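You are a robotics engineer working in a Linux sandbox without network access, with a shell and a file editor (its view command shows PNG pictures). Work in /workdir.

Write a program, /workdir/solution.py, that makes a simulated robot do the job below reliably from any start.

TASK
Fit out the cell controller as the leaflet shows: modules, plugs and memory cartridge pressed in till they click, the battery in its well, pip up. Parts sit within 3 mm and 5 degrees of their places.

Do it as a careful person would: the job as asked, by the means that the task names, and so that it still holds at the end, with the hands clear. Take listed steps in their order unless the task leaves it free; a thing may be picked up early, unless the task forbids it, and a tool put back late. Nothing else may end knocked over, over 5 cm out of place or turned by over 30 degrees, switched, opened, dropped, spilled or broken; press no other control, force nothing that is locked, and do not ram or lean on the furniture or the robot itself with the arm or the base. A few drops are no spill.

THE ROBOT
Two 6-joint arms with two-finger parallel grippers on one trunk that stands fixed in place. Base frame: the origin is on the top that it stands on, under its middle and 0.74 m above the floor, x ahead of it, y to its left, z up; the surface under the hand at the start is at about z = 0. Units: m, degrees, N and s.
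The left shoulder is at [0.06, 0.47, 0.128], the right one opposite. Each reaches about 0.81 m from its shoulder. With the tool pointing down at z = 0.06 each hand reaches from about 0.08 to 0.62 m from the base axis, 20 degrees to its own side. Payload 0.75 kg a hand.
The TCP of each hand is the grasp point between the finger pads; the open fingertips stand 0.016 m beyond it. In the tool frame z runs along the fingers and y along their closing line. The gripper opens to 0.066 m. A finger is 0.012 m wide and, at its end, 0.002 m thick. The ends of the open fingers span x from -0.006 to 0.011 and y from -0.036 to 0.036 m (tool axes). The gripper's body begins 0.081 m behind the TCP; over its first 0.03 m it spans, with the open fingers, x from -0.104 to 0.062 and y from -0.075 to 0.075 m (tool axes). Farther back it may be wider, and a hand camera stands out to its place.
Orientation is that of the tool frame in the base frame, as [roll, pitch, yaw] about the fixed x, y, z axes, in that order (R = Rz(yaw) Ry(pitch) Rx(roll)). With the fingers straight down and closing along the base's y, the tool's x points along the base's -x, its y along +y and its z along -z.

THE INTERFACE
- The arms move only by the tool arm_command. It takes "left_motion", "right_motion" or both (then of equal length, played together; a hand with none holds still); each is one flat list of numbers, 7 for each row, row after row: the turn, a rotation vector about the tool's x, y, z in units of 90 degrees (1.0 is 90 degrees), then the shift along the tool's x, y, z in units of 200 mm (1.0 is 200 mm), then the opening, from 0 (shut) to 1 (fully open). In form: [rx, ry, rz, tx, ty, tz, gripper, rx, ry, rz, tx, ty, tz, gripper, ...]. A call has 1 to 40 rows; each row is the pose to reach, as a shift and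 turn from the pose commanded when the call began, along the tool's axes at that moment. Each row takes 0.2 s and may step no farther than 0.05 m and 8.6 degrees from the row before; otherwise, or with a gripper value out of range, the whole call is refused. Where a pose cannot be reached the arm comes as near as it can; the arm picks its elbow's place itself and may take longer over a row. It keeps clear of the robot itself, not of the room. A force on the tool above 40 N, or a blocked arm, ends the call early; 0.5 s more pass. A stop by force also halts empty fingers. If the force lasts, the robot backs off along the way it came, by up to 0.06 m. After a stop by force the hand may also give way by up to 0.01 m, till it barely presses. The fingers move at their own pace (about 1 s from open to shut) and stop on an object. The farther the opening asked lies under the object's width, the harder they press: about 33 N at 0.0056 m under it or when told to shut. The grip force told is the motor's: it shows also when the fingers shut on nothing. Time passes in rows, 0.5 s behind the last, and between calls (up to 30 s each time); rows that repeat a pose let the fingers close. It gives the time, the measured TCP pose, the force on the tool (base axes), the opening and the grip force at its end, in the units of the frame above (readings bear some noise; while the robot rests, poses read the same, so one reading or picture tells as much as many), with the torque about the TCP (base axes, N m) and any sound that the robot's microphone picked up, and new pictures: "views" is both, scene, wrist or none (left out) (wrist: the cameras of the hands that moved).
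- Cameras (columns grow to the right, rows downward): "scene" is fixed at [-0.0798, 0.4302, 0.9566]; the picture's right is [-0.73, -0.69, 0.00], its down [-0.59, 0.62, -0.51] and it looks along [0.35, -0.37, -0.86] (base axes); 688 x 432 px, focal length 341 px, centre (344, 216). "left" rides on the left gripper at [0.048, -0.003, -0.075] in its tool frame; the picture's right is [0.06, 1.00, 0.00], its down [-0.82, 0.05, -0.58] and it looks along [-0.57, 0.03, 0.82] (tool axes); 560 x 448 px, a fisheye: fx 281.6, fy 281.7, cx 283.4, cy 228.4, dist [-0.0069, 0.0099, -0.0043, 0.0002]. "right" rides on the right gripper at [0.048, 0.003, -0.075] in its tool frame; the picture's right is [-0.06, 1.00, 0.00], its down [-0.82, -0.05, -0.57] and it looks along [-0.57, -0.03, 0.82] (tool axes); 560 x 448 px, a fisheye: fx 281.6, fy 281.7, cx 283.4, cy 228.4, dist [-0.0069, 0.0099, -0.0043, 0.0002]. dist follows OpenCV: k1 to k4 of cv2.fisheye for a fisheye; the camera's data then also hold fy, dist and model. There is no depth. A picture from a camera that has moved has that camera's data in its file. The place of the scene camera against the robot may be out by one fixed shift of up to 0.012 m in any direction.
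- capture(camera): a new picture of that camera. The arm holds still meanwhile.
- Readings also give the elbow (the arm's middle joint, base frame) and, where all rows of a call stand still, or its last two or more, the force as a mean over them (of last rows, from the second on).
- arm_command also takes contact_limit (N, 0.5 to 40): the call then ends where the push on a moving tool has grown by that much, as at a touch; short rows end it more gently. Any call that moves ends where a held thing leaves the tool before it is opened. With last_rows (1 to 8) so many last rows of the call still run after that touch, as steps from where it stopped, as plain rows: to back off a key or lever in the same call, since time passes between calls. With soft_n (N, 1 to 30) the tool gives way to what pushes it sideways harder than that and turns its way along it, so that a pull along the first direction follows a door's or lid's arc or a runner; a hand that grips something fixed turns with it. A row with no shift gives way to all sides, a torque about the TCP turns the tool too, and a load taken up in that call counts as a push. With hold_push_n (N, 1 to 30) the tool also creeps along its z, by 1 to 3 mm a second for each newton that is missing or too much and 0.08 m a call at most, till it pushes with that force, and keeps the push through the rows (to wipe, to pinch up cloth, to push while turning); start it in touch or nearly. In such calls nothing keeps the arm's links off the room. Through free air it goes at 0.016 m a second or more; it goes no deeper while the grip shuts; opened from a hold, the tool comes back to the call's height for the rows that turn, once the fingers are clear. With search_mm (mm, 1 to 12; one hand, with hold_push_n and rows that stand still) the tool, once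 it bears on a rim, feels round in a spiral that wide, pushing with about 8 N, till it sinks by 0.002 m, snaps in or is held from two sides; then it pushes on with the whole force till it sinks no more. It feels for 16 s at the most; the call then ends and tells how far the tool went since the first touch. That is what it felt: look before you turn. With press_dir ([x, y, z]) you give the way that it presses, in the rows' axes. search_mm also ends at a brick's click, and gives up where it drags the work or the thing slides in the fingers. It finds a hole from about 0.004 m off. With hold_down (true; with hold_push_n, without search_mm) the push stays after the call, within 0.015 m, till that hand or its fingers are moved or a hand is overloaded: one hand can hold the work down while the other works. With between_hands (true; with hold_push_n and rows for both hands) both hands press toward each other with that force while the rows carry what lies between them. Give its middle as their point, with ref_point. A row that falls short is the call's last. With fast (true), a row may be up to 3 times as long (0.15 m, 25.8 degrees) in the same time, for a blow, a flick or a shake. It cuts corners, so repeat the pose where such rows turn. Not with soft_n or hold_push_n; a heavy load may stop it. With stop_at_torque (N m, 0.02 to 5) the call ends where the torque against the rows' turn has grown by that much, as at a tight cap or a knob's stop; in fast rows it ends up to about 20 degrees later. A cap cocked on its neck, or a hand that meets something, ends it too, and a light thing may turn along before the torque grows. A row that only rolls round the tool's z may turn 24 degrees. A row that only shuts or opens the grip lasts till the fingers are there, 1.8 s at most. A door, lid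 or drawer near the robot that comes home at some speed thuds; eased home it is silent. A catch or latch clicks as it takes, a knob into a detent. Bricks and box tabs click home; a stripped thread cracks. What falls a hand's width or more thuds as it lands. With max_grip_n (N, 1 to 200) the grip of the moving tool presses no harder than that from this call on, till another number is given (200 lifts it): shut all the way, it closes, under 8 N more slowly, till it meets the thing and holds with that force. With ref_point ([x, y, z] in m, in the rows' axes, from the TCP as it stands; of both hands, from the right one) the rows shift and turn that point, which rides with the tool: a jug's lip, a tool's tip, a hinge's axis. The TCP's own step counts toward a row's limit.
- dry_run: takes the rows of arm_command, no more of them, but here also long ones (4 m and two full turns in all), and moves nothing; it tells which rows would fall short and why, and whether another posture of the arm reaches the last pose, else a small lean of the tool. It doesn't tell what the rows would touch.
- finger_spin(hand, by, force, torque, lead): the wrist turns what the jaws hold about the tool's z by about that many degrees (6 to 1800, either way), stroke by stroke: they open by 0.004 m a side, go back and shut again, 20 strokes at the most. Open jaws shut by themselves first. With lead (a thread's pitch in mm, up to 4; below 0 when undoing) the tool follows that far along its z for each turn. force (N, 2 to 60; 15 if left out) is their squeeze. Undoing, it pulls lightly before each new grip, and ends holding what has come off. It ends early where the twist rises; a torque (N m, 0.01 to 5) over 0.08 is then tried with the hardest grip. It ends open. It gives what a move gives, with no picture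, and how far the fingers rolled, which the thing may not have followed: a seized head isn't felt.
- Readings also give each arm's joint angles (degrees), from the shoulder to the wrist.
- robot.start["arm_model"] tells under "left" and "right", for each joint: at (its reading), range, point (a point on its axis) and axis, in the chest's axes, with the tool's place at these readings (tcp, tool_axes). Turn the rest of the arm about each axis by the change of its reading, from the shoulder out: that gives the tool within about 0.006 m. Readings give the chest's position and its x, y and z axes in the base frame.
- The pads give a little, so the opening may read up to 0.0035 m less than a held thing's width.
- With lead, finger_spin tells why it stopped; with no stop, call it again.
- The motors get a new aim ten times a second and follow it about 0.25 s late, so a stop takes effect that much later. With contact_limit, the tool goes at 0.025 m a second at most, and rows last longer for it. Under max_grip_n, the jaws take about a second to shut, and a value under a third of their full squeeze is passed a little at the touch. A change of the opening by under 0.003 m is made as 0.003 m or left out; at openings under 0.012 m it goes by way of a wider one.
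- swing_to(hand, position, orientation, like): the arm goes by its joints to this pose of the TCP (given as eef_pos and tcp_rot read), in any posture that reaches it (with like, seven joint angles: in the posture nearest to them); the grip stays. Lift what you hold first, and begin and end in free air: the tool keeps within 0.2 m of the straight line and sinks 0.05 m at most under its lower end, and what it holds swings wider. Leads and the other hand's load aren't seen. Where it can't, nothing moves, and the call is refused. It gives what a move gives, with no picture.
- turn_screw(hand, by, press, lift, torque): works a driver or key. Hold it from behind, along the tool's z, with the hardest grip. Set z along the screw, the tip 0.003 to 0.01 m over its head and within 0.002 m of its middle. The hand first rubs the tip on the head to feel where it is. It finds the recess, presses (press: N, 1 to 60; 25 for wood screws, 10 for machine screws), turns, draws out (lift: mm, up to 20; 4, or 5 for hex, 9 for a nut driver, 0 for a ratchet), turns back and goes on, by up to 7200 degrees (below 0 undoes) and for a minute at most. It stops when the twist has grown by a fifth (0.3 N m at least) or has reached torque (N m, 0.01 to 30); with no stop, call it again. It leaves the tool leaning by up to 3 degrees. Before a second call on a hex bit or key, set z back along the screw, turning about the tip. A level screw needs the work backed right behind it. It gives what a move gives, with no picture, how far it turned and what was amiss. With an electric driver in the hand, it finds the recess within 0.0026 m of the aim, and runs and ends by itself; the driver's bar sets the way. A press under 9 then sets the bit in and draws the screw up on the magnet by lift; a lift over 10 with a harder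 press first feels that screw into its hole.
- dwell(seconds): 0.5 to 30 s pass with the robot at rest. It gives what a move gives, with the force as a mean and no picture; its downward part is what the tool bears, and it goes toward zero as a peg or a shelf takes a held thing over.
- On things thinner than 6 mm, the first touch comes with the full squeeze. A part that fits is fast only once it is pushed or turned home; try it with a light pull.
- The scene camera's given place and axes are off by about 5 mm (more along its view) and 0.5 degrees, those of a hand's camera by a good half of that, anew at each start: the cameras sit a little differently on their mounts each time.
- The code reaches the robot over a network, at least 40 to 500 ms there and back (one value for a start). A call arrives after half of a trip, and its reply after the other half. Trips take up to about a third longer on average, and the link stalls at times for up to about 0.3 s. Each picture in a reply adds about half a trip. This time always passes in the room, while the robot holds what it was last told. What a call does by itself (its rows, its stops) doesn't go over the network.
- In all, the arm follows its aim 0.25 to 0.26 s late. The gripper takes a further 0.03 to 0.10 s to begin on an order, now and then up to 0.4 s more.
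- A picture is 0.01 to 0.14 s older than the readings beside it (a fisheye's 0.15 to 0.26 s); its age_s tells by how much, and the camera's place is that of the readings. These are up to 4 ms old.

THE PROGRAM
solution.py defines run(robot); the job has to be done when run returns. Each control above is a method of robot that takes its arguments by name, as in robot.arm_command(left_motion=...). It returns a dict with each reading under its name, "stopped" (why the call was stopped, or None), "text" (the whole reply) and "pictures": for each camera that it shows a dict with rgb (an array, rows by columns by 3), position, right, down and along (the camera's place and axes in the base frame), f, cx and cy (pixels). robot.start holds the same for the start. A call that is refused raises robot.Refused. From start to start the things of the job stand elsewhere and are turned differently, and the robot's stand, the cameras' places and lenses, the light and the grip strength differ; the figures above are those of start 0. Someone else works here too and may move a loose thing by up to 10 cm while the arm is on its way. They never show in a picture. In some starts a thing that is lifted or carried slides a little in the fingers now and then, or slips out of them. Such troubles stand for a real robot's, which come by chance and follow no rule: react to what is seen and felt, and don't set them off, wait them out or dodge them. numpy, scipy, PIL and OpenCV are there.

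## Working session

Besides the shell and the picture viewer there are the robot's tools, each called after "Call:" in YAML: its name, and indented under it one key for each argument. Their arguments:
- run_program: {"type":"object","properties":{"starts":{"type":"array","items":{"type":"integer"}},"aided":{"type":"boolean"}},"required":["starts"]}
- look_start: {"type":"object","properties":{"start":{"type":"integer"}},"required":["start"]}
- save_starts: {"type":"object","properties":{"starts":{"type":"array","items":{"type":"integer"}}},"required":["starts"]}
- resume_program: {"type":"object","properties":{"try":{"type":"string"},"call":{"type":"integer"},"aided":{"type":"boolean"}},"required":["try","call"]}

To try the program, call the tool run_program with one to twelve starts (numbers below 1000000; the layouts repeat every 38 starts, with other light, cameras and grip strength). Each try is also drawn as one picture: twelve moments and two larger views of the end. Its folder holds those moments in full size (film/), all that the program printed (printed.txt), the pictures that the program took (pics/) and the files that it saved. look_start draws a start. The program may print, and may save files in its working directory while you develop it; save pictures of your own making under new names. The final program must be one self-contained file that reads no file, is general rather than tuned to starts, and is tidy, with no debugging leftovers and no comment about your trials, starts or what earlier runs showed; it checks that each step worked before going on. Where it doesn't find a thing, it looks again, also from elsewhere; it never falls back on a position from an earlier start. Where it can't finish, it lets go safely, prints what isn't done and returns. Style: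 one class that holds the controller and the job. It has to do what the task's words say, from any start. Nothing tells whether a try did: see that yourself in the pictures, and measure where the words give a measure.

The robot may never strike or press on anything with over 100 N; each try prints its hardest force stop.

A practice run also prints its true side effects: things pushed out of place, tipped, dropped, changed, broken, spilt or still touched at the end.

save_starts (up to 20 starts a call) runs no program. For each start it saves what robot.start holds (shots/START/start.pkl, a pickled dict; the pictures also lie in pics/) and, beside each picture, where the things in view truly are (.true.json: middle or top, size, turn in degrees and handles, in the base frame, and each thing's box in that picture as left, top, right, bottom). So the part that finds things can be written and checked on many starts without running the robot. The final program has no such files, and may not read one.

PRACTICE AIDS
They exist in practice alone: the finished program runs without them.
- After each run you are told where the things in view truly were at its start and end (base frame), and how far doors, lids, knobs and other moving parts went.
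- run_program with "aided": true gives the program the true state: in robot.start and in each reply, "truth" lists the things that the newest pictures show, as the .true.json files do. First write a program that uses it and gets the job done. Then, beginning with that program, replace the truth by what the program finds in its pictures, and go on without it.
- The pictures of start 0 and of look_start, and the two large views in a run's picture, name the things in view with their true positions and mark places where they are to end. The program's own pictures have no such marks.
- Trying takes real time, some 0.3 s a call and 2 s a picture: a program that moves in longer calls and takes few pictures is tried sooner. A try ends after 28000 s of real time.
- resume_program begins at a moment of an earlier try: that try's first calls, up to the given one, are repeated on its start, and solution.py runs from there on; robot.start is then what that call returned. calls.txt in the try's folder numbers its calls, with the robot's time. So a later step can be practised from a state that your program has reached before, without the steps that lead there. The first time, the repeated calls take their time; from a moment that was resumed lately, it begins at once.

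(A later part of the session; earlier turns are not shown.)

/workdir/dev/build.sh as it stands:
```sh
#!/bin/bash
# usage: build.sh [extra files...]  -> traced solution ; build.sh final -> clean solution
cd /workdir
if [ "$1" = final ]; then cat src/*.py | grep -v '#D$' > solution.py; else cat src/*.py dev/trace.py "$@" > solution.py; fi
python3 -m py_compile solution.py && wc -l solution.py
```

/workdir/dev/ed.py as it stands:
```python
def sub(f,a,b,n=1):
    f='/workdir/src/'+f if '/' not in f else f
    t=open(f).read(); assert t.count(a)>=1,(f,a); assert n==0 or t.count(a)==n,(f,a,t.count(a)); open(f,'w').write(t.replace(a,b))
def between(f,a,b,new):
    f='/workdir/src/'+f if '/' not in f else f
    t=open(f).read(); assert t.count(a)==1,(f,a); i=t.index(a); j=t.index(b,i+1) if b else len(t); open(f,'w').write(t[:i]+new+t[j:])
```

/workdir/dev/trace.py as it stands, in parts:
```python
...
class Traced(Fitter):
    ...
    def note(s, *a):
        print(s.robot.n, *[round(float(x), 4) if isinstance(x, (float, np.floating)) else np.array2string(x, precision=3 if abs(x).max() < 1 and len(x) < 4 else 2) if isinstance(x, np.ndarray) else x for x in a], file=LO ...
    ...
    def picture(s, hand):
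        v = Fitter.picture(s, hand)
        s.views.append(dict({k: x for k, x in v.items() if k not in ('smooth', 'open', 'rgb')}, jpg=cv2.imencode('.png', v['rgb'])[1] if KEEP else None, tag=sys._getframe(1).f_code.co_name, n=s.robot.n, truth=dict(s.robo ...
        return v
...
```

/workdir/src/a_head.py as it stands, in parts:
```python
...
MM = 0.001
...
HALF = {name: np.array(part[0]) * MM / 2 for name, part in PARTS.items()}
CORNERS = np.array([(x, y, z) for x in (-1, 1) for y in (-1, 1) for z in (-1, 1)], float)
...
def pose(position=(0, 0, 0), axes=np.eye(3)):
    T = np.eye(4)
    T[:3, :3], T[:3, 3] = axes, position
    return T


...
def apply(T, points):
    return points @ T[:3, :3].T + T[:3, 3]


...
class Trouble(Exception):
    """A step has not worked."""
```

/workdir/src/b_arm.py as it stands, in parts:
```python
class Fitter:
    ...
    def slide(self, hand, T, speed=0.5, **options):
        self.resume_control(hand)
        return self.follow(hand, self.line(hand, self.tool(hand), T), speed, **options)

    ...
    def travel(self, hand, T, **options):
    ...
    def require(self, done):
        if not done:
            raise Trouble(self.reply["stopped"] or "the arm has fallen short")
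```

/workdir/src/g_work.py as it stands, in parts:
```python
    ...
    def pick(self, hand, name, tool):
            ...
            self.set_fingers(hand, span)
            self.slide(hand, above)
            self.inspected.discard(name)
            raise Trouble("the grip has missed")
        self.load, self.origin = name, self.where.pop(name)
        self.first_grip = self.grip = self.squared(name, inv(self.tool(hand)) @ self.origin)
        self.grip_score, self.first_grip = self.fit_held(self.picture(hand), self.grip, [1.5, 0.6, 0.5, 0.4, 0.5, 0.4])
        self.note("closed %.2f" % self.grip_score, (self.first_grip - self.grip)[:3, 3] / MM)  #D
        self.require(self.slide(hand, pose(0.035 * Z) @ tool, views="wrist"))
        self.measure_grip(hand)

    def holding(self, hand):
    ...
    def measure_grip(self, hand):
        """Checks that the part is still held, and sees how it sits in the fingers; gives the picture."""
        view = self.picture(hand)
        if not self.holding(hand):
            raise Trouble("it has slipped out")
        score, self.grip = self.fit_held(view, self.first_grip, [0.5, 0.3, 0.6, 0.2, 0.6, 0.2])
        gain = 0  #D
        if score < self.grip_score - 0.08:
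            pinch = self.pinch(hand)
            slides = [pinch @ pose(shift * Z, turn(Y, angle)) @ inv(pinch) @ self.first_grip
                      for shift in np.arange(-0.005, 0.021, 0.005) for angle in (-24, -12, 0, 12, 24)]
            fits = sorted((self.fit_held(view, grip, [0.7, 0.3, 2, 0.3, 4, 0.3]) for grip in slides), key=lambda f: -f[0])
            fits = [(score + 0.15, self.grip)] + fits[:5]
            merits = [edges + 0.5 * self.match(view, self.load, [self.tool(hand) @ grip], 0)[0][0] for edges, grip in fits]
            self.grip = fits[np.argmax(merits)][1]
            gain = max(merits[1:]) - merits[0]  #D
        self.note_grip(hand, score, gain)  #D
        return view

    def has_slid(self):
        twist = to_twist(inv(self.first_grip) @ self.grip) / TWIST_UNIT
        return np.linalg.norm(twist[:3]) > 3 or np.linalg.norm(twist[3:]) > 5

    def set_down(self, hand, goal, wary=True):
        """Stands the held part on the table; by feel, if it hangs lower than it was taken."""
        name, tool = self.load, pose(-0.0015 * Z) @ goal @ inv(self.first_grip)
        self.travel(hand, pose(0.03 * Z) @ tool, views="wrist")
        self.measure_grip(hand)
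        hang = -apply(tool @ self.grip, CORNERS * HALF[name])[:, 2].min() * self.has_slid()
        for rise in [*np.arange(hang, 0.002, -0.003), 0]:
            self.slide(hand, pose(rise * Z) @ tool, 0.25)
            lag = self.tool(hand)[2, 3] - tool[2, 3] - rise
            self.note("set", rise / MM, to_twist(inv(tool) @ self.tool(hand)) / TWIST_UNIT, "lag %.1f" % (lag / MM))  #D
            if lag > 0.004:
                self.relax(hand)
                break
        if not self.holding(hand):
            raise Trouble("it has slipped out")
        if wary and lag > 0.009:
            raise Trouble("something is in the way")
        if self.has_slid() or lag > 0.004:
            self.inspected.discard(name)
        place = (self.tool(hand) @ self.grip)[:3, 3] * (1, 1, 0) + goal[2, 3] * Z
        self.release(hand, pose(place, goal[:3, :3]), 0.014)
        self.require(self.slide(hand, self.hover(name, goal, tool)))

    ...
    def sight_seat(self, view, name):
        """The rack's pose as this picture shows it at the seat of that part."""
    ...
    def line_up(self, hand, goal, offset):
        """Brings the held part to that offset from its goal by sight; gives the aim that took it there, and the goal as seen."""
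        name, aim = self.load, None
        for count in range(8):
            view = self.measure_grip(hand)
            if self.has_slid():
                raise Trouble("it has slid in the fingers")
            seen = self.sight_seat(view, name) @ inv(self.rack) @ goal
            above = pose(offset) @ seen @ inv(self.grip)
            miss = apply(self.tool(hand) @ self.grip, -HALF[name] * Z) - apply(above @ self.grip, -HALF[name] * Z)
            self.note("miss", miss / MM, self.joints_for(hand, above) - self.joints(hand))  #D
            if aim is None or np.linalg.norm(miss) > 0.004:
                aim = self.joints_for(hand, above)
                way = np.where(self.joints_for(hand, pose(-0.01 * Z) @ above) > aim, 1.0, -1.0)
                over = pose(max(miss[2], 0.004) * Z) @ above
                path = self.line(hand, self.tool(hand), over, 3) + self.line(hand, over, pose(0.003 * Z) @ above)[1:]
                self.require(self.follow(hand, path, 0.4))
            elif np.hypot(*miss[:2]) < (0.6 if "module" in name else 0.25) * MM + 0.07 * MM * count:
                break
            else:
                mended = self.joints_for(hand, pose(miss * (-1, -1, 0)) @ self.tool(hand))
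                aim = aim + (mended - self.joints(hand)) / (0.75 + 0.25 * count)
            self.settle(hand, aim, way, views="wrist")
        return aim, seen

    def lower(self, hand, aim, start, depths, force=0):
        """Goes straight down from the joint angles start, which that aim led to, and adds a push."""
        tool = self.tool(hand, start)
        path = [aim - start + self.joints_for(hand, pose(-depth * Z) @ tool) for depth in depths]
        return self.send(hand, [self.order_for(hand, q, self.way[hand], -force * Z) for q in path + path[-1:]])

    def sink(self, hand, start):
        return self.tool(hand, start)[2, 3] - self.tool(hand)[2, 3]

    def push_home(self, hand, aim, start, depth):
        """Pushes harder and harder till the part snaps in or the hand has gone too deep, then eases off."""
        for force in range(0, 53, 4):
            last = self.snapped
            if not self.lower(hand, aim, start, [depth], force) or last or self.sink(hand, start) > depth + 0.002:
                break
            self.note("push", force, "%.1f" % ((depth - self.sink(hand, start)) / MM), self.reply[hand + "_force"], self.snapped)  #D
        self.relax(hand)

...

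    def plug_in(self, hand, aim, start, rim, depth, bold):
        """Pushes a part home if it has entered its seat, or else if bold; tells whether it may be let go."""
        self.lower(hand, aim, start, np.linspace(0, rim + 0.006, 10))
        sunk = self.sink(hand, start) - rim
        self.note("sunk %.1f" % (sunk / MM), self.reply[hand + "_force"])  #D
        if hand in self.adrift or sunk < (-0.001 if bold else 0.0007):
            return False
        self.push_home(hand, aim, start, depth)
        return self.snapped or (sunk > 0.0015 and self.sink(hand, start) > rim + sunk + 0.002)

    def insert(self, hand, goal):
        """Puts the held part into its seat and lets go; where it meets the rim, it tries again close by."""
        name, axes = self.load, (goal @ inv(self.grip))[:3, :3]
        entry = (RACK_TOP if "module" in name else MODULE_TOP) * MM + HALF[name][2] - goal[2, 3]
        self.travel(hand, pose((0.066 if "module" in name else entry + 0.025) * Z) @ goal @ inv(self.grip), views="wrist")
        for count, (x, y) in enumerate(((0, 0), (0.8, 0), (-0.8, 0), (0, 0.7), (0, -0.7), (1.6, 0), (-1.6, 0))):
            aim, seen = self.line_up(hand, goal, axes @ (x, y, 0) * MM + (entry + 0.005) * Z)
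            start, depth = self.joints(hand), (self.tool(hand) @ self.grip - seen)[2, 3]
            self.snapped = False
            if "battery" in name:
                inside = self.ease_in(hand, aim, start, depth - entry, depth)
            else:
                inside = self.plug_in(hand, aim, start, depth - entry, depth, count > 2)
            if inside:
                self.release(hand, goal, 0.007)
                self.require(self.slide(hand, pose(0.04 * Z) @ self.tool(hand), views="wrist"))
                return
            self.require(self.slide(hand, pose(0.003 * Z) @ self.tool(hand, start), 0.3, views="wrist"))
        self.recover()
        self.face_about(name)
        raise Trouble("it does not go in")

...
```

```bash
cd /workdir && cat > dev/pp.py <<'EOF'
import sys,glob,re
rows=[]
for f in sorted(sum((glob.glob('/workdir/runs/%s*/log.txt'%p) for p in sys.argv[1:]),[])):
    name=None;cur=None;miss=None
    for l in open(f):
        w=l.split()
        if len(w)<2: continue
        if w[1]=='PLAN': name=' '.join(w[2:4])
        if w[1]=='miss': miss=re.findall(r'-?\d+\.?\d*',l.split('miss')[1])[:3]
        if w[1]=='sunk': cur=[name,f.split('/')[-2][4:],w[0],'miss %5.2f %5.2f %5.2f'%tuple(map(float,miss)),'sunk',w[2],'|']; rows.append(cur)
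        if w[1]=='push': cur.append(w[3]+('*' if w[-1]=='True' else ''))
for r in sorted(rows,key=lambda r:(r[0].split()[1][:4],float(r[5]))): print(' '.join(r))
EOF
python3 dev/pp.py 023 | cut -c1-130; grep -h -A7 "ease 0.0" runs/023*/log.txt | grep ease | awk '{printf "%s/%s ",$3,$4} $3=="0.0"{printf "\n"}'
```

```text
memory cartridge start39 410 miss -0.43  0.15 -1.85 sunk 1.2 | 5.2 4.2 4.0 4.0 3.9 3.7 3.3 -0.4*
memory cartridge start60 453 miss -0.08 -0.03 -2.20 sunk 3.0 | 4.3 3.8 3.1 2.5 2.5 1.8 -1.9*
memory cartridge start43 417 miss -0.47  0.20 -0.72 sunk 3.1 | 3.8 3.0 2.8 2.7 2.0 1.9 -0.6*
memory cartridge start46 433 miss -0.07  0.26 -1.61 sunk 3.4 | 4.1 2.7 2.1 2.1 1.4
output module start60 231 miss -0.38  0.06 -0.83 sunk 0.8 | 8.3 8.3 8.3 8.3 8.3 8.3 8.3 8.3 8.2 5.2
power module start43 88 miss -0.27  0.01 -2.98 sunk 0.9 | 6.0 5.5 4.6 4.2 4.1 2.6 0.8*
output module start60 249 miss  0.18  0.37 -1.29 sunk 1.0 | 8.5 8.4 8.4 8.2 6.2 5.9 5.2 4.6 0.5*
output module start46 236 miss -0.18  0.08 -2.78 sunk 1.7 | 6.6 5.4 5.4 5.4 5.4 5.4 4.6 4.3 0.2*
power module start39 75 miss  0.05 -0.45 -3.00 sunk 1.8 | 6.4 5.7 5.6 5.6 5.4 5.2 4.9 0.6*
input module start43 161 miss -0.05  0.89 -0.55 sunk 1.9 | 6.9 6.6 5.9 5.6 4.8 4.6 1.9 0.7*
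power module start60 105 miss -0.30 -0.11 -1.54 sunk 1.9 | 6.2 5.7 5.5 4.6 4.6 4.3 0.9*
input module start46 189 miss -0.18  0.23 -1.74 sunk 2.3 | 6.2 5.2 4.5 4.5 4.5 4.1 3.5 3.4 -0.5*
output module start39 181 miss  0.28 -0.33 -1.47 sunk 2.4 | 6.5 5.1 4.9 4.4 4.3 4.1 0.7*
output module start43 197 miss  0.44  0.26 -1.27 sunk 2.4 | 6.6 5.9 4.6 4.5 4.4 4.2 1.8 0.6*
safety module start46 306 miss -0.29 -0.35 -1.44 sunk 2.4 | 6.3 5.2 5.2 5.2 5.2 4.9 4.2 3.9 0.5*
processor module start60 145 miss  0.30  0.10 -1.48 sunk 2.4 | 6.1 4.9 3.8 3.8 3.7 3.2 -0.3*
power module start46 91 miss  0.59 -0.08 -1.76 sunk 2.5 | 6.3 5.7 5.7 5.4 5.4 5.3 4.0 1.3*
processor module start46 144 miss -0.27  0.35 -2.91 sunk 2.5 | 6.1 5.4 5.2 4.3 4.3 1.3*
input module start39 146 miss  0.27  0.26 -3.06 sunk 2.6 | 5.5 4.8 4.6 4.2 4.1 0.2*
analogue module start46 273 miss  0.11  0.25 -0.97 sunk 2.6 | 5.9 5.6 5.0 4.8 4.6 0.9*
input module start60 182 miss  0.26 -0.34 -1.34 sunk 2.6 | 5.7 4.6 4.4 4.4 2.0 1.5*
analogue module start43 234 miss  0.19  0.07 -0.40 sunk 2.8 | 5.7 5.2 4.8 4.6 4.2 4.1 3.9 1.2 -0.3*
analogue module start39 225 miss -0.43  0.39 -0.85 sunk 2.9 | 5.7 5.2 5.2 4.7 4.6 3.7 3.6 3.4 -0.4*
analogue module start60 298 miss -0.52 -0.25 -0.31 sunk 3.0 | 5.3 5.0 4.3 4.3 3.8 3.5 0.0*
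processor module start39 110 miss -0.37 -0.27 -1.05 sunk 3.1 | 5.4 5.3 4.4 4.4 3.7 3.7 3.7 -0.6*
safety module start60 344 miss -0.34 -0.32 -1.15 sunk 3.1 | 6.0 5.1 5.0 4.8 4.4 4.1 3.8 0.7*
safety module start43 280 miss -0.39 -0.18 -0.85 sunk 3.2 | 6.0 5.1 5.1 4.7 4.2 3.8 3.4 3.3 -0.4*
safety module start39 282 miss -0.43 -0.43 -0.68 sunk 3.3 | 5.5 5.2 5.1 5.0 4.6 4.3 3.6 3.1 -0.7*
processor module start43 123 miss -0.41  0.38 -2.84 sunk 3.5 | 5.5 4.5 3.9 3.9 3.9 3.5 0.1*
orange supply start39 370 miss  0.44  0.06 -1.76 sunk 1.8 | 5.4 4.8 4.8 4.5 4.3 4.2 3.4 -0.6*
orange supply start60 406 miss -0.45 -0.00  0.57 sunk 1.8 | 5.5 4.8 4.3 4.0 3.5 3.5 3.4 -0.1*
orange supply start43 368 miss -0.52 -0.25 -1.10 sunk 2.7 | 4.8 3.7 3.7 3.7 2.9 2.9 -0.6*
orange supply start46 387 miss  0.10  0.13 -1.12 sunk 2.9 | 4.5 3.9 3.7 2.7 2.6 2.4 -0.5*
red terminal start46 518 miss  0.27 -0.48 -0.26 sunk 0.8 | 6.1 6.0 5.4 5.4 5.2 4.9 4.7 4.0 3.7 0.6*
blue terminal start43 467 miss -0.27  0.01 -1.68 sunk 1.7 | 4.8 4.7 4.6 4.6 4.4 3.6 2.7 2.5 -0.9*
yellow terminal start46 606 miss  0.03  0.39 -1.52 sunk 1.7 | 5.6 4.8 4.8 4.7 4.7 3.9 3.8 2.7 2.7 -0.4*
red terminal start60 538 miss  0.01 -0.08 -1.31 sunk 1.7 | 5.8 5.6 5.3 4.3 4.3 3.7 2.7 -0.9*
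blue terminal start46 480 miss -0.08  0.45 -2.21 sunk 1.9 | 5.0 3.4 3.4 3.4 3.3 2.7 -0.3*
green terminal start43 557 miss -0.04  0.01 -1.56 sunk 2.0 | 5.5 5.1 5.0 4.5 3.8 3.6 2.6 2.3 -0.5*
yellow terminal start43 603 miss -0.25 -0.29 -0.89 sunk 2.2 | 5.4 4.8 4.4 3.9 3.7 3.1 2.8 -0.7*
green terminal start46 557 miss -0.03  0.32 -0.68 sunk 2.4 | 5.3 4.5 4.5 4.1 3.6 3.6 3.6 2.8 -0.1*
green terminal start39 549 miss  0.11  0.25 -0.69 sunk 2.6 | 5.0 4.9 4.5 4.3 4.0 3.2 2.2 -1.1*
yellow terminal start39 599 miss -0.39  0.32  0.25 sunk 2.6 | 4.9 4.7 4.3 3.5 3.3 2.7 2.2 -1.0*
red terminal start43 520 miss  0.62 -0.45 -0.15 sunk 2.6 | 4.6 3.9 3.4 3.4 3.2 2.1 1.6 -1.8*
yellow terminal start60 624 miss -0.24 -0.30 -0.98 sunk 2.6 | 5.0 4.7 4.0 3.4 3.2 3.0 2.6 0.5 -1.0*
blue terminal start39 446 miss  0.23  0.28 -1.23 sunk 2.7 | 4.4 3.8 3.8 3.6 3.5 3.2 2.9 2.5 2.1
blue terminal start60 489 miss -0.20  0.44 -1.01 sunk 2.7 | 4.9 4.5 4.5 3.6 3.3 3.1 2.6 1.8 -0.7*
green terminal start60 579 miss -0.13 -0.12 -1.03 sunk 2.7 | 4.8 4.6 4.5 4.3 3.9 3.6 2.7 -1.0*
red terminal start39 500 miss  0.03  0.35 -0.19 sunk 2.9 | 4.9 4.6 3.9 3.7 3.0 2.2 -0.6*
0.0/-1.8 
2.0/1.5 4.0/2.9 6.0/4.2 8.0/6.1 10.0/7.6 0.0/-0.4 
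2.0/0.1 4.0/1.0 0.0/-0.9 
2.0/1.2 4.0/3.6 6.0/4.8 8.0/6.7 10.0/7.0 0.0/-0.3 
2.0/0.5 4.0/0.7 0.0/-0.9 
2.0/1.6 4.0/4.2 6.0/6.4 8.0/7.1 10.0/7.1 0.0/-0.7 
2.0/1.4 4.0/3.1 6.0/4.8 8.0/6.9 10.0/7.1 
```

```bash
cd /workdir && cat > tmp/e.py <<'EOF'
exec(open('/workdir/dev/ed.py').read())
between('g_work.py','    def plug_in(self','    def insert(self','''    def plug_in(self, hand, aim, start, rim, depth, bold):
        """Pushes a part home if it has entered its seat, or else if bold; tells whether it may be let go."""
        self.lower(hand, aim, start, np.linspace(0, rim + 0.006, 10))
        self.note("sunk %.1f" % ((self.sink(hand, start) - rim) / MM), self.reply[hand + "_force"])  #D
        if self.sink(hand, start) > rim and hand not in self.adrift:
            self.lower(hand, aim, start, [depth], 3)
        left = depth - self.sink(hand, start)
        self.note("push", 3, "%.1f" % (left / MM), self.reply[hand + "_force"], self.snapped)  #D
        if hand in self.adrift or left > (depth - rim + 0.001 if bold else 0.0072):
            return False
        self.push_home(hand, aim, start, depth)
        return self.snapped or (left < 0.0072 and depth - self.sink(hand, start) < left - 0.002)

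''')
sub('g_work.py','for force in range(0, 53, 4):','for force in range(6, 55, 4):')
sub('g_work.py','''        self.require(self.slide(hand, pose(0.035 * Z) @ tool, views="wrist"))
        self.measure_grip(hand)
''','''        self.require(self.slide(hand, pose(0.04 * Z) @ tool, views="wrist"))
        self.check_grip(hand)
''')
sub('g_work.py','''np.arange(-0.005, 0.021, 0.005)''','''np.arange(-0.005, 0.006 + HALF[self.load][2], 0.005)''')
sub('g_work.py','''    def set_down(self, hand, goal, wary=True):''','''    def check_grip(self, hand):
        """Checks that the part sits in the fingers as it was taken; gives the picture."""
        view = self.measure_grip(hand)
        if self.has_slid():
            raise Trouble("it has slid in the fingers")
        return view

    def hang(self, tool):
        """How far below the table a part that has slid would reach, with the hand there."""
        return max(-apply(tool @ self.grip, CORNERS * HALF[self.load])[:, 2].min(), 0) * self.has_slid()

    def set_down(self, hand, goal, wary=True):''')
sub('g_work.py','''        self.travel(hand, pose(0.03 * Z) @ tool, views="wrist")
        self.measure_grip(hand)
        hang = -apply(tool @ self.grip, CORNERS * HALF[name])[:, 2].min() * self.has_slid()
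        for rise in [*np.arange(hang, 0.002, -0.003), 0]:
''','''        self.travel(hand, pose(max(0.035, self.hang(tool) + 0.015) * Z) @ tool, views="wrist")
        self.measure_grip(hand)
        for rise in [*np.arange(self.hang(tool), 0.002, -0.003), 0]:
''')
sub('g_work.py','''            view = self.measure_grip(hand)
            if self.has_slid():
                raise Trouble("it has slid in the fingers")
            seen = self.sight_seat(view, name) @''','''            seen = self.sight_seat(self.check_grip(hand), name) @''')
EOF
python3 tmp/e.py; dev/build.sh; grep -h -B3 -A3 "580 grip\|559 grip" runs/023_start39/log.txt runs/023_start60/log.txt | cut -c1-120;  grep -h " grip " runs/023*/log.txt | awk '$4!="0.00"{print $4}' | sort -n | tr '\n' ' '; grep -h " hover " runs/023*/log.txt | awk '{print $3+$4, $3,$4,$5}' | sort -n | head -8;  grep -h " lettering " runs/023*/log.txt | awk '{print $3}' | sort -n | tr '\n' ' '
```

```text
1694 solution.py
578 shut 0.0307 0.032
578 closed 0.74 [-0.393  0.236  0.328]
579 grip 0.80 0.00 [ 1.9  0.3 16.3] err [-5.  -4.6 -1.7] tilt 91/90
580 grip 0.57 0.04 SLID [ 1.4  0.4 15.6] err [-5.  -4.2  0.4] tilt 7/1
581 set 0.0 [-1.48  0.47 -0.39  0.17 -0.14 -0.01] lag 1.4
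585 inspect 1.62 3.2 yellow terminal plug err [-5.7 -4.5  0. ] tilt 0/0 
587 PLAN yellow terminal plug right tilt 0 [ 0.289 -0.289] [ 0.286 -0.17   0.072] 1 True
--
557 shut 0.0308 0.032
557 closed 0.59 [-0.112  0.277  0.509]
558 grip 0.74 0.00 [ 1.6  0.3 15.7] err [-4.  -2.8 -2. ] tilt 89/90
559 grip 0.49 0.08 SLID [ 2.7  0.2 16.7] err [-4.  -3.2 -0.5] tilt 8/1
560 set 4.0277 [-3.61  0.58 -1.62  0.18 -0.2   0.23] lag -0.1
561 set 0.0 [-2.95  0.63 -0.67  0.01 -0.44  0.25] lag 2.8
565 inspect 1.65 3.7 green terminal plug err [-4.1 -2.1  0. ] tilt 0/0 
-0.15 -0.15 -0.15 -0.15 -0.14 -0.14 -0.14 -0.14 -0.14 -0.13 -0.13 -0.13 -0.11 -0.10 -0.10 -0.10 -0.10 -0.09 -0.09 -0.09 -0.09 -0.09 -0.08 -0.08 -0.07 -0.07 -0.06 -0.06 -0.06 -0.05 -0.05 -0.04 -0.03 -0.03 -0.02 -0.01 -0.01 0.01 0.04 0.08 0.19 0.22 0.29 0.33 0.36 1.23 0.62 0.61 red
1.24 0.44 0.80 input
1.24 0.69 0.55 backup
1.28 0.60 0.68 input
1.3 0.56 0.74 blue
1.34 0.59 0.75 input
1.38 0.56 0.82 input
1.38 0.57 0.81 safety
0.33 0.42 0.51 0.81 0.83 0.89 0.89 0.96 0.99 1.00 1.06 1.09 1.15 1.17 1.17 1.19 1.23 1.23 1.28 1.31 1.59 1.87 1.91 1.94 2.03 2.35 
```

Call:
run_program:
  starts: [76,78,79,80,82,83,85,86,87,88,89,90]
  aided: true

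```text
start 76: the program ran to its end; ended at 1413 s after 679 calls; force stops 0; side effects: none; picture: runs/024_start76/film.png
truly, at the start (base frame, m): backup battery middle [0.47, 0.346, 0.013], turned 126.0 degrees; power module middle [0.181, 0.007, 0.022], turned -87.0 degrees; processor module middle [0.365, 0.306, 0.022], turned -152.0 degrees; input module middle [0.076, 0.302, 0.013], turned -165.0 degrees; output module middle [0.178, -0.238, 0.013], turned -92.0 degrees; analogue module middle [0.195, -0.33, 0.013], turned 157.0 degrees; safety module middle [0.431, -0.408, 0.013], turned -116.0 degrees; blue terminal plug middle [0.389, -0.287, 0.007], turned 132.0 degrees; red terminal plug middle [0.312, -0.299, 0.007], turned 101.0 degrees; green terminal plug middle [0.329, -0.358, 0.007], turned 161.0 degrees; yellow terminal plug middle [0.539, -0.246, 0.007], turned 106.0 degrees; orange supply plug middle [0.242, 0.211, 0.007], turned 87.0 degrees; memory cartridge middle [0.305, 0.217, 0.006], turned 34.0 degrees; leaflet middle [0.556, 0.091, 0.133], turned -86.0 degrees
truly, at the end (base frame, m): backup battery middle [0.288, 0.058, 0.075], turned -56.0 degrees; power module middle [0.295, 0.116, 0.041], turned -90.0 degrees; processor module middle [0.295, 0.067, 0.041], turned -90.0 degrees; input module middle [0.295, 0.027, 0.041], turned -90.0 degrees; output module middle [0.295, -0.003, 0.041], turned -90.0 degrees; analogue module middle [0.295, -0.035, 0.041], turned -90.0 degrees; safety module middle [0.295, -0.066, 0.041], turned -90.0 degrees; blue terminal plug middle [0.289, 0.026, 0.073], turned -90.0 degrees; red terminal plug middle [0.289, -0.004, 0.072], turned -90.0 degrees; green terminal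 plug middle [0.289, -0.035, 0.072], turned -89.0 degrees; yellow terminal plug middle [0.289, -0.066, 0.072], turned -90.0 degrees; orange supply plug middle [0.287, 0.116, 0.072], turned -90.0 degrees; memory cartridge middle [0.288, 0.077, 0.075], turned -90.0 degrees
All parts are fitted.

start 78: the program ran to its end; ended at 1373 s after 628 calls; force stops 0; side effects: none; picture: runs/024_start78/film.png
truly, at the start (base frame, m): backup battery middle [0.318, 0.112, 0.013], turned 52.0 degrees; power module middle [0.174, 0.329, 0.022], turned 76.0 degrees; processor module middle [0.376, 0.261, 0.022], turned 107.0 degrees; input module middle [0.169, 0.166, 0.013], turned 52.0 degrees; output module middle [0.423, -0.143, 0.013], turned -88.0 degrees; analogue module middle [0.23, -0.472, 0.013], turned 140.0 degrees; safety module middle [0.375, -0.401, 0.013], turned 133.0 degrees; blue terminal plug middle [0.313, -0.305, 0.007], turned -163.0 degrees; red terminal plug middle [0.413, -0.027, 0.007], turned 63.0 degrees; green terminal plug middle [0.41, -0.23, 0.007], turned 128.0 degrees; yellow terminal plug middle [0.314, -0.251, 0.007], turned -99.0 degrees; orange supply plug middle [0.398, 0.076, 0.007], turned -7.0 degrees; memory cartridge middle [0.383, 0.184, 0.006], turned 65.0 degrees; leaflet middle [0.617, -0.064, 0.133], turned -78.0 degrees
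truly, at the end (base frame, m): backup battery middle [0.288, -0.043, 0.075], turned 100.0 degrees; power module middle [0.295, 0.017, 0.041], turned -90.0 degrees; processor module middle [0.295, -0.032, 0.041], turned -90.0 degrees; input module middle [0.295, -0.072, 0.041], turned -90.0 degrees; output module middle [0.295, -0.103, 0.041], turned -90.0 degrees; analogue module middle [0.295, -0.134, 0.041], turned -90.0 degrees; safety module middle [0.295, -0.166, 0.041], turned -90.0 degrees; blue terminal plug middle [0.289, -0.072, 0.072], turned -90.0 degrees; red terminal plug middle [0.289, -0.103, 0.072], turned -90.0 degrees; green terminal plug middle [0.289, -0.134, 0.072], turned -90.0 degrees; yellow terminal plug middle [0.289, -0.166, 0.072], turned -90.0 degrees; orange supply plug middle [0.287, 0.017, 0.072], turned -90.0 degrees; memory cartridge middle [0.288, -0.022, 0.075], turned -89.0 degrees
All parts are fitted.

start 79: the program ran to its end; ended at 614 s after 251 calls; force stops 0; side effects: none; picture: runs/024_start79/film.png
truly, at the start (base frame, m): backup battery middle [0.381, 0.391, 0.013], turned -153.0 degrees; power module middle [0.279, 0.297, 0.022], turned 109.0 degrees; processor module middle [0.093, -0.086, 0.022], turned 22.0 degrees; input module middle [0.164, 0.03, 0.013], turned 102.0 degrees; output module middle [0.142, -0.341, 0.013], turned 12.0 degrees; analogue module middle [0.301, -0.401, 0.013], turned -29.0 degrees; safety module middle [0.191, -0.088, 0.013], turned -107.0 degrees; blue terminal plug middle [0.39, -0.132, 0.007], turned 126.0 degrees; red terminal plug middle [0.225, -0.304, 0.007], turned 95.0 degrees; green terminal plug middle [0.563, -0.405, 0.007], turned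 51.0 degrees; yellow terminal plug middle [0.436, -0.432, 0.007], turned -150.0 degrees; orange supply plug middle [0.386, 0.021, 0.007], turned 123.0 degrees; memory cartridge middle [0.304, 0.208, 0.006], turned -65.0 degrees; leaflet middle [0.554, 0.01, 0.133], turned -86.0 degrees
truly, at the end (base frame, m): backup battery middle [0.381, 0.391, 0.013], turned -153.0 degrees; power module middle [0.295, 0.017, 0.041], turned -90.0 degrees; processor module middle [0.146, -0.092, 0.04], turned 155.0 degrees; input module middle [0.164, 0.03, 0.013], turned 102.0 degrees; output module middle [0.142, -0.341, 0.013], turned 12.0 degrees; analogue module middle [0.301, -0.401, 0.013], turned -29.0 degrees; safety module middle [0.197, -0.09, 0.013], turned -160.0 degrees; blue terminal plug middle [0.39, -0.132, 0.007], turned 126.0 degrees; red terminal plug middle [0.225, -0.304, 0.007], turned 95.0 degrees; green terminal plug middle [0.563, -0.405, 0.007], turned 51.0 degrees; yellow terminal plug middle [0.436, -0.432, 0.007], turned -150.0 degrees; orange supply plug middle [0.386, 0.021, 0.007], turned 123.0 degrees; memory cartridge middle [0.304, 0.208, 0.006], turned -65.0 degrees
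Stopped, since not found: processor module.
Not fitted: processor module, input module, output module, analogue module, safety module, backup battery, orange supply plug, memory cartridge, blue terminal plug, red terminal plug, green terminal plug, yellow terminal plug

start 80: the program ran to its end; ended at 1465 s after 608 calls; force stops 0; side effects: none; picture: runs/024_start80/film.png
truly, at the start (base frame, m): backup battery middle [0.181, 0.121, 0.013], turned 48.0 degrees; power module middle [0.533, 0.409, 0.022], turned -153.0 degrees; processor module middle [0.1, 0.333, 0.022], turned 12.0 degrees; input module middle [0.347, 0.334, 0.013], turned -6.0 degrees; output module middle [0.18, -0.028, 0.013], turned -95.0 degrees; analogue module middle [0.434, 0.05, 0.013], turned 103.0 degrees; safety module middle [0.421, 0.153, 0.013], turned -16.0 degrees; blue terminal plug middle [0.242, -0.215, 0.007], turned -16.0 degrees; red terminal plug middle [0.387, -0.047, 0.007], turned -95.0 degrees; green terminal plug middle [0.303, -0.158, 0.007], turned -82.0 degrees; yellow terminal plug middle [0.209, -0.16, 0.007], turned -107.0 degrees; orange supply plug middle [0.268, 0.484, 0.007], turned 48.0 degrees; memory cartridge middle [0.186, 0.311, 0.006], turned 13.0 degrees
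truly, at the end (base frame, m): backup battery middle [0.288, 0.058, 0.075], turned 49.0 degrees; power module middle [0.295, 0.117, 0.041], turned -90.0 degrees; processor module middle [0.295, 0.067, 0.041], turned -90.0 degrees; input module middle [0.295, 0.028, 0.041], turned -90.0 degrees; output module middle [0.295, -0.004, 0.041], turned -90.0 degrees; analogue module middle [0.295, -0.035, 0.041], turned -90.0 degrees; safety module middle [0.295, -0.066, 0.041], turned -90.0 degrees; blue terminal plug middle [0.289, 0.028, 0.072], turned -90.0 degrees; red terminal plug middle [0.289, -0.004, 0.072], turned -90.0 degrees; green terminal plug middle [0.289, -0.035, 0.072], turned -90.0 degrees; yellow terminal plug middle [0.289, -0.066, 0.072], turned -90.0 degrees; orange supply plug middle [0.287, 0.117, 0.072], turned -90.0 degrees; memory cartridge middle [0.288, 0.077, 0.075], turned -90.0 degrees
All parts are fitted.

start 82: the program ran to its end; ended at 1270 s after 604 calls; force stops 0; side effects: none; picture: runs/024_start82/film.png
truly, at the start (base frame, m): backup battery middle [0.152, 0.271, 0.013], turned 20.0 degrees; power module middle [0.221, 0.402, 0.022], turned -61.0 degrees; processor module middle [0.071, 0.286, 0.022], turned -12.0 degrees; input module middle [0.31, 0.434, 0.013], turned -75.0 degrees; output module middle [0.119, -0.28, 0.013], turned 67.0 degrees; analogue module middle [0.001, -0.128, 0.013], turned 157.0 degrees; safety module middle [0.265, 0.027, 0.013], turned 157.0 degrees; blue terminal plug middle [0.273, -0.142, 0.007], turned 117.0 degrees; red terminal plug middle [0.212, -0.231, 0.007], turned -65.0 degrees; green terminal plug middle [0.306, -0.212, 0.007], turned 19.0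 degrees; yellow terminal plug middle [0.159, -0.137, 0.007], turned -140.0 degrees; orange supply plug middle [0.142, 0.34, 0.007], turned -138.0 degrees; memory cartridge middle [0.274, 0.205, 0.006], turned -8.0 degrees; leaflet middle [0.457, 0.168, 0.133], turned -95.0 degrees
truly, at the end (base frame, m): backup battery middle [0.137, 0.107, 0.075], turned -10.0 degrees; power module middle [0.145, 0.166, 0.041], turned -90.0 degrees; processor module middle [0.145, 0.118, 0.041], turned -90.0 degrees; input module middle [0.145, 0.078, 0.041], turned -90.0 degrees; output module middle [0.145, 0.047, 0.041], turned -90.0 degrees; analogue module middle [0.145, 0.015, 0.041], turned -90.0 degrees; safety module middle [0.145, -0.016, 0.041], turned -90.0 degrees; blue terminal plug middle [0.139, 0.078, 0.072], turned -90.0 degrees; red terminal plug middle [0.139, 0.047, 0.072], turned -91.0 degrees; green terminal plug middle [0.139, 0.015, 0.072], turned -90.0 degrees; yellow terminal plug middle [0.139, -0.016, 0.072], turned -90.0 degrees; orange supply plug middle [0.137, 0.166, 0.072], turned -90.0 degrees; memory cartridge middle [0.138, 0.128, 0.075], turned -90.0 degrees; leaflet middle [0.457, 0.168, 0.133], turned -95.0 degrees
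All parts are fitted.

start 83: the program ran to its end; ended at 1199 s after 585 calls; force stops 0; side effects: none; picture: runs/024_start83/film.png
truly, at the start (base frame, m): backup battery middle [0.439, 0.298, 0.013], turned -90.0 degrees; power module middle [0.415, 0.119, 0.022], turned -12.0 degrees; processor module middle [0.177, 0.29, 0.022], turned 52.0 degrees; input module middle [0.255, 0.469, 0.013], turned 174.0 degrees; output module middle [0.366, -0.235, 0.013], turned 102.0 degrees; analogue module middle [0.269, -0.185, 0.013], turned -96.0 degrees; safety module middle [0.119, -0.299, 0.013], turned -100.0 degrees; blue terminal plug middle [0.396, -0.388, 0.007], turned -102.0 degrees; red terminal plug middle [0.419, -0.061, 0.007], turned -137.0 degrees; green terminal plug middle [0.091, -0.14, 0.007], turned 28.0 degrees; yellow terminal plug middle [0.164, 0.032, 0.007], turned -127.0 degrees; orange supply plug middle [0.29, 0.274, 0.007], turned -148.0 degrees; memory cartridge middle [0.103, 0.139, 0.006], turned 22.0 degrees; leaflet middle [0.612, 0.053, 0.133], turned -80.0 degrees
truly, at the end (base frame, m): backup battery middle [0.288, 0.057, 0.075], turned -91.0 degrees; power module middle [0.295, 0.117, 0.041], turned -90.0 degrees; processor module middle [0.295, 0.068, 0.041], turned -90.0 degrees; input module middle [0.295, 0.028, 0.041], turned -90.0 degrees; output module middle [0.295, -0.003, 0.041], turned -90.0 degrees; analogue module middle [0.295, -0.034, 0.041], turned -90.0 degrees; safety module middle [0.295, -0.065, 0.041], turned -90.0 degrees; blue terminal plug middle [0.289, 0.028, 0.072], turned -90.0 degrees; red terminal plug middle [0.289, -0.003, 0.072], turned -90.0 degrees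; green terminal plug middle [0.289, -0.034, 0.072], turned -90.0 degrees; yellow terminal plug middle [0.289, -0.065, 0.072], turned -90.0 degrees; orange supply plug middle [0.287, 0.117, 0.072], turned -90.0 degrees; memory cartridge middle [0.288, 0.077, 0.075], turned -90.0 degrees
All parts are fitted.

start 85: the program ran to its end; ended at 1408 s after 583 calls; force stops 0; side effects: none; picture: runs/024_start85/film.png
truly, at the start (base frame, m): backup battery middle [0.467, 0.135, 0.013], turned -82.0 degrees; power module middle [0.383, 0.469, 0.022], turned 62.0 degrees; processor module middle [0.147, 0.314, 0.022], turned -168.0 degrees; input module middle [0.277, 0.249, 0.013], turned 15.0 degrees; output module middle [0.23, -0.27, 0.013], turned 170.0 degrees; analogue module middle [0.426, -0.425, 0.013], turned 72.0 degrees; safety module middle [0.166, -0.178, 0.013], turned 96.0 degrees; blue terminal plug middle [0.214, -0.351, 0.007], turned -22.0 degrees; red terminal plug middle [0.428, -0.307, 0.007], turned 93.0 degrees; green terminal plug middle [0.429, -0.195, 0.007], turned 178.0 degrees; yellow terminal plug middle [0.151, -0.048, 0.007], turned 95.0 degrees; orange supply plug middle [0.453, 0.025, 0.007], turned -175.0 degrees; memory cartridge middle [0.401, -0.001, 0.006], turned 72.0 degrees; leaflet middle [0.614, 0.043, 0.133], turned -85.0 degrees
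truly, at the end (base frame, m): backup battery middle [0.288, 0.057, 0.075], turned 10.0 degrees; power module middle [0.295, 0.117, 0.041], turned -90.0 degrees; processor module middle [0.295, 0.067, 0.041], turned -90.0 degrees; input module middle [0.295, 0.027, 0.041], turned -90.0 degrees; output module middle [0.295, -0.004, 0.041], turned -90.0 degrees; analogue module middle [0.295, -0.035, 0.041], turned -90.0 degrees; safety module middle [0.295, -0.066, 0.041], turned -90.0 degrees; blue terminal plug middle [0.289, 0.026, 0.073], turned -90.0 degrees; red terminal plug middle [0.289, -0.004, 0.072], turned -90.0 degrees; green terminal plug middle [0.289, -0.035, 0.072], turned -90.0 degrees; yellow terminal plug middle [0.289, -0.066, 0.072], turned -90.0 degrees; orange supply plug middle [0.287, 0.117, 0.072], turned -90.0 degrees; memory cartridge middle [0.288, 0.077, 0.075], turned -90.0 degrees
All parts are fitted.

start 86: the program ran to its end; ended at 1403 s after 632 calls; force stops 0; side effects: none; picture: runs/024_start86/film.png
truly, at the start (base frame, m): backup battery middle [0.457, 0.371, 0.013], turned -71.0 degrees; power module middle [0.242, 0.514, 0.022], turned -160.0 degrees; processor module middle [0.188, 0.176, 0.022], turned 169.0 degrees; input module middle [0.161, 0.308, 0.013], turned -139.0 degrees; output module middle [0.329, -0.153, 0.013], turned -154.0 degrees; analogue module middle [0.213, -0.397, 0.013], turned -20.0 degrees; safety module middle [0.163, 0.007, 0.013], turned 132.0 degrees; blue terminal plug middle [0.24, -0.129, 0.007], turned 111.0 degrees; red terminal plug middle [0.423, 0.179, 0.007], turned 30.0 degrees; green terminal plug middle [0.485, -0.243, 0.007], turned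 26.0 degrees; yellow terminal plug middle [0.26, -0.27, 0.007], turned -67.0 degrees; orange supply plug middle [0.199, 0.096, 0.007], turned -12.0 degrees; memory cartridge middle [0.358, 0.238, 0.006], turned -66.0 degrees; leaflet middle [0.61, 0.072, 0.133], turned -85.0 degrees
truly, at the end (base frame, m): backup battery middle [0.288, 0.107, 0.075], turned -74.0 degrees; power module middle [0.295, 0.166, 0.041], turned -90.0 degrees; processor module middle [0.295, 0.117, 0.041], turned -90.0 degrees; input module middle [0.295, 0.078, 0.041], turned -90.0 degrees; output module middle [0.295, 0.047, 0.041], turned -90.0 degrees; analogue module middle [0.295, 0.016, 0.041], turned -90.0 degrees; safety module middle [0.295, -0.015, 0.041], turned -90.0 degrees; blue terminal plug middle [0.289, 0.078, 0.072], turned -90.0 degrees; red terminal plug middle [0.289, 0.046, 0.072], turned -90.0 degrees; green terminal plug middle [0.289, 0.016, 0.072], turned -90.0 degrees; yellow terminal plug middle [0.289, -0.015, 0.072], turned -90.0 degrees; orange supply plug middle [0.287, 0.166, 0.072], turned -90.0 degrees; memory cartridge middle [0.288, 0.127, 0.075], turned -90.0 degrees
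All parts are fitted.

start 87: the program ran to its end; ended at 1487 s after 618 calls; force stops 0; side effects: none; picture: runs/024_start87/film.png
truly, at the start (base frame, m): backup battery middle [0.333, 0.131, 0.013], turned -150.0 degrees; power module middle [0.3, 0.208, 0.022], turned -79.0 degrees; processor module middle [0.409, -0.002, 0.022], turned -12.0 degrees; input module middle [0.13, 0.053, 0.013], turned -92.0 degrees; output module middle [0.415, -0.257, 0.013], turned 9.0 degrees; analogue module middle [0.081, -0.239, 0.013], turned -15.0 degrees; safety module middle [0.182, -0.079, 0.013], turned -34.0 degrees; blue terminal plug middle [0.241, -0.324, 0.007], turned -123.0 degrees; red terminal plug middle [0.29, -0.368, 0.007], turned 177.0 degrees; green terminal plug middle [0.205, -0.167, 0.007], turned 36.0 degrees; yellow terminal plug middle [0.338, -0.301, 0.007], turned 36.0 degrees; orange supply plug middle [0.449, 0.262, 0.007], turned -134.0 degrees; memory cartridge middle [0.426, -0.106, 0.006], turned 19.0 degrees; leaflet middle [0.611, -0.131, 0.133], turned -103.0 degrees
truly, at the end (base frame, m): backup battery middle [0.288, -0.042, 0.075], turned 178.0 degrees; power module middle [0.295, 0.017, 0.041], turned -90.0 degrees; processor module middle [0.295, -0.032, 0.041], turned -90.0 degrees; input module middle [0.295, -0.072, 0.041], turned -90.0 degrees; output module middle [0.295, -0.103, 0.041], turned -90.0 degrees; analogue module middle [0.295, -0.134, 0.041], turned -90.0 degrees; safety module middle [0.295, -0.165, 0.041], turned -90.0 degrees; blue terminal plug middle [0.289, -0.073, 0.072], turned -90.0 degrees; red terminal plug middle [0.289, -0.103, 0.072], turned -90.0 degrees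; green terminal plug middle [0.289, -0.135, 0.072], turned -90.0 degrees; yellow terminal plug middle [0.289, -0.165, 0.072], turned -90.0 degrees; orange supply plug middle [0.287, 0.017, 0.072], turned -90.0 degrees; memory cartridge middle [0.288, -0.022, 0.075], turned -90.0 degrees
All parts are fitted.

start 88: the program ran to its end; ended at 1322 s after 590 calls; force stops 0; side effects: none; picture: runs/024_start88/film.png
truly, at the start (base frame, m): backup battery middle [0.407, 0.358, 0.013], turned -41.0 degrees; power module middle [0.376, 0.076, 0.022], turned 144.0 degrees; processor module middle [0.169, 0.278, 0.022], turned -17.0 degrees; input module middle [0.382, 0.23, 0.013], turned 102.0 degrees; output module middle [0.221, -0.254, 0.013], turned -85.0 degrees; analogue module middle [0.508, -0.254, 0.013], turned 69.0 degrees; safety module middle [0.138, -0.082, 0.013], turned -99.0 degrees; blue terminal plug middle [0.117, 0.013, 0.007], turned -27.0 degrees; red terminal plug middle [0.022, -0.34, 0.007], turned 30.0 degrees; green terminal plug middle [0.357, -0.011, 0.007], turned -103.0 degrees; yellow terminal plug middle [0.112, -0.225, 0.007], turned -6.0 degrees; orange supply plug middle [0.263, 0.221, 0.007], turned -29.0 degrees; memory cartridge middle [0.133, 0.096, 0.006], turned -58.0 degrees; leaflet middle [0.548, 0.053, 0.133], turned -88.0 degrees
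truly, at the end (base frame, m): backup battery middle [0.238, 0.058, 0.075], turned -41.0 degrees; power module middle [0.245, 0.117, 0.041], turned -90.0 degrees; processor module middle [0.245, 0.068, 0.041], turned -90.0 degrees; input module middle [0.245, 0.027, 0.041], turned -90.0 degrees; output module middle [0.245, -0.003, 0.041], turned -90.0 degrees; analogue module middle [0.245, -0.035, 0.041], turned -90.0 degrees; safety module middle [0.245, -0.065, 0.041], turned -90.0 degrees; blue terminal plug middle [0.239, 0.026, 0.072], turned -90.0 degrees; red terminal plug middle [0.239, -0.004, 0.072], turned -90.0 degrees; green terminal plug middle [0.239, -0.035, 0.072], turned -89.0 degrees; yellow terminal plug middle [0.239, -0.065, 0.072], turned -90.0 degrees; orange supply plug middle [0.237, 0.116, 0.072], turned -89.0 degrees; memory cartridge middle [0.238, 0.077, 0.075], turned -90.0 degrees
All parts are fitted.

start 89: the program ran to its end; ended at 1457 s after 615 calls; force stops 0; side effects: none; picture: runs/024_start89/film.png
truly, at the start (base frame, m): backup battery middle [0.455, 0.341, 0.013], turned -31.0 degrees; power module middle [0.073, 0.278, 0.022], turned -58.0 degrees; processor module middle [0.162, 0.092, 0.022], turned -78.0 degrees; input module middle [0.393, 0.407, 0.013], turned -81.0 degrees; output module middle [0.263, -0.257, 0.013], turned -102.0 degrees; analogue module middle [0.4, -0.327, 0.013], turned 141.0 degrees; safety module middle [0.275, -0.165, 0.013], turned -113.0 degrees; blue terminal plug middle [0.124, -0.057, 0.007], turned -129.0 degrees; red terminal plug middle [0.218, -0.328, 0.007], turned -118.0 degrees; green terminal plug middle [0.239, -0.384, 0.007], turned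 -1.0 degrees; yellow terminal plug middle [0.378, 0.015, 0.007], turned 17.0 degrees; orange supply plug middle [0.41, 0.079, 0.007], turned 134.0 degrees; memory cartridge middle [0.414, 0.317, 0.006], turned 92.0 degrees; leaflet middle [0.596, -0.086, 0.133], turned -95.0 degrees
truly, at the end (base frame, m): backup battery middle [0.288, 0.058, 0.075], turned -91.0 degrees; power module middle [0.295, 0.116, 0.041], turned -90.0 degrees; processor module middle [0.295, 0.068, 0.041], turned -90.0 degrees; input module middle [0.295, 0.027, 0.041], turned -90.0 degrees; output module middle [0.295, -0.003, 0.041], turned -90.0 degrees; analogue module middle [0.295, -0.035, 0.041], turned -90.0 degrees; safety module middle [0.295, -0.065, 0.041], turned -90.0 degrees; blue terminal plug middle [0.289, 0.027, 0.072], turned -90.0 degrees; red terminal plug middle [0.289, -0.004, 0.072], turned -90.0 degrees; green terminal plug middle [0.289, -0.035, 0.072], turned -90.0 degrees; yellow terminal plug middle [0.289, -0.065, 0.072], turned -90.0 degrees; orange supply plug middle [0.287, 0.116, 0.072], turned -90.0 degrees; memory cartridge middle [0.288, 0.078, 0.075], turned -90.0 degrees
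All parts are fitted.

start 90: the program ran to its end; ended at 441 s after 207 calls; force stops 0; side effects: none; picture: runs/024_start90/film.png
truly, at the start (base frame, m): backup battery middle [0.077, 0.278, 0.013], turned -123.0 degrees; power module middle [0.321, 0.26, 0.022], turned 99.0 degrees; processor module middle [0.312, 0.35, 0.022], turned 48.0 degrees; input module middle [0.521, 0.283, 0.013], turned 106.0 degrees; output module middle [0.449, -0.276, 0.013], turned 151.0 degrees; analogue module middle [0.391, -0.014, 0.013], turned 33.0 degrees; safety module middle [0.302, -0.369, 0.013], turned 164.0 degrees; blue terminal plug middle [0.426, -0.348, 0.007], turned -67.0 degrees; red terminal plug middle [0.386, 0.088, 0.007], turned 105.0 degrees; green terminal plug middle [0.287, -0.168, 0.007], turned -114.0 degrees; yellow terminal plug middle [0.142, -0.155, 0.007], turned 166.0 degrees; orange supply plug middle [0.407, 0.406, 0.007], turned -154.0 degrees; memory cartridge middle [0.221, 0.308, 0.006], turned 82.0 degrees; leaflet middle [0.569, 0.008, 0.133], turned -82.0 degrees
truly, at the end (base frame, m): backup battery middle [0.077, 0.278, 0.013], turned -123.0 degrees; power module middle [0.321, 0.26, 0.022], turned 99.0 degrees; processor module middle [0.312, 0.349, 0.022], turned -134.0 degrees; input module middle [0.521, 0.283, 0.013], turned 106.0 degrees; output module middle [0.449, -0.276, 0.013], turned 151.0 degrees; analogue module middle [0.391, -0.014, 0.013], turned 33.0 degrees; safety module middle [0.302, -0.369, 0.013], turned 164.0 degrees; blue terminal plug middle [0.426, -0.348, 0.007], turned -67.0 degrees; red terminal plug middle [0.386, 0.088, 0.007], turned 105.0 degrees; green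 terminal plug middle [0.287, -0.168, 0.007], turned -114.0 degrees; yellow terminal plug middle [0.142, -0.155, 0.007], turned 166.0 degrees; orange supply plug middle [0.407, 0.406, 0.007], turned -154.0 degrees; memory cartridge middle [0.221, 0.308, 0.006], turned 82.0 degrees
Stopped, since the grip has missed.
Not fitted: power module, processor module, input module, output module, analogue module, safety module, backup battery, orange supply plug, memory cartridge, blue terminal plug, red terminal plug, green terminal plug, yellow terminal plug
```

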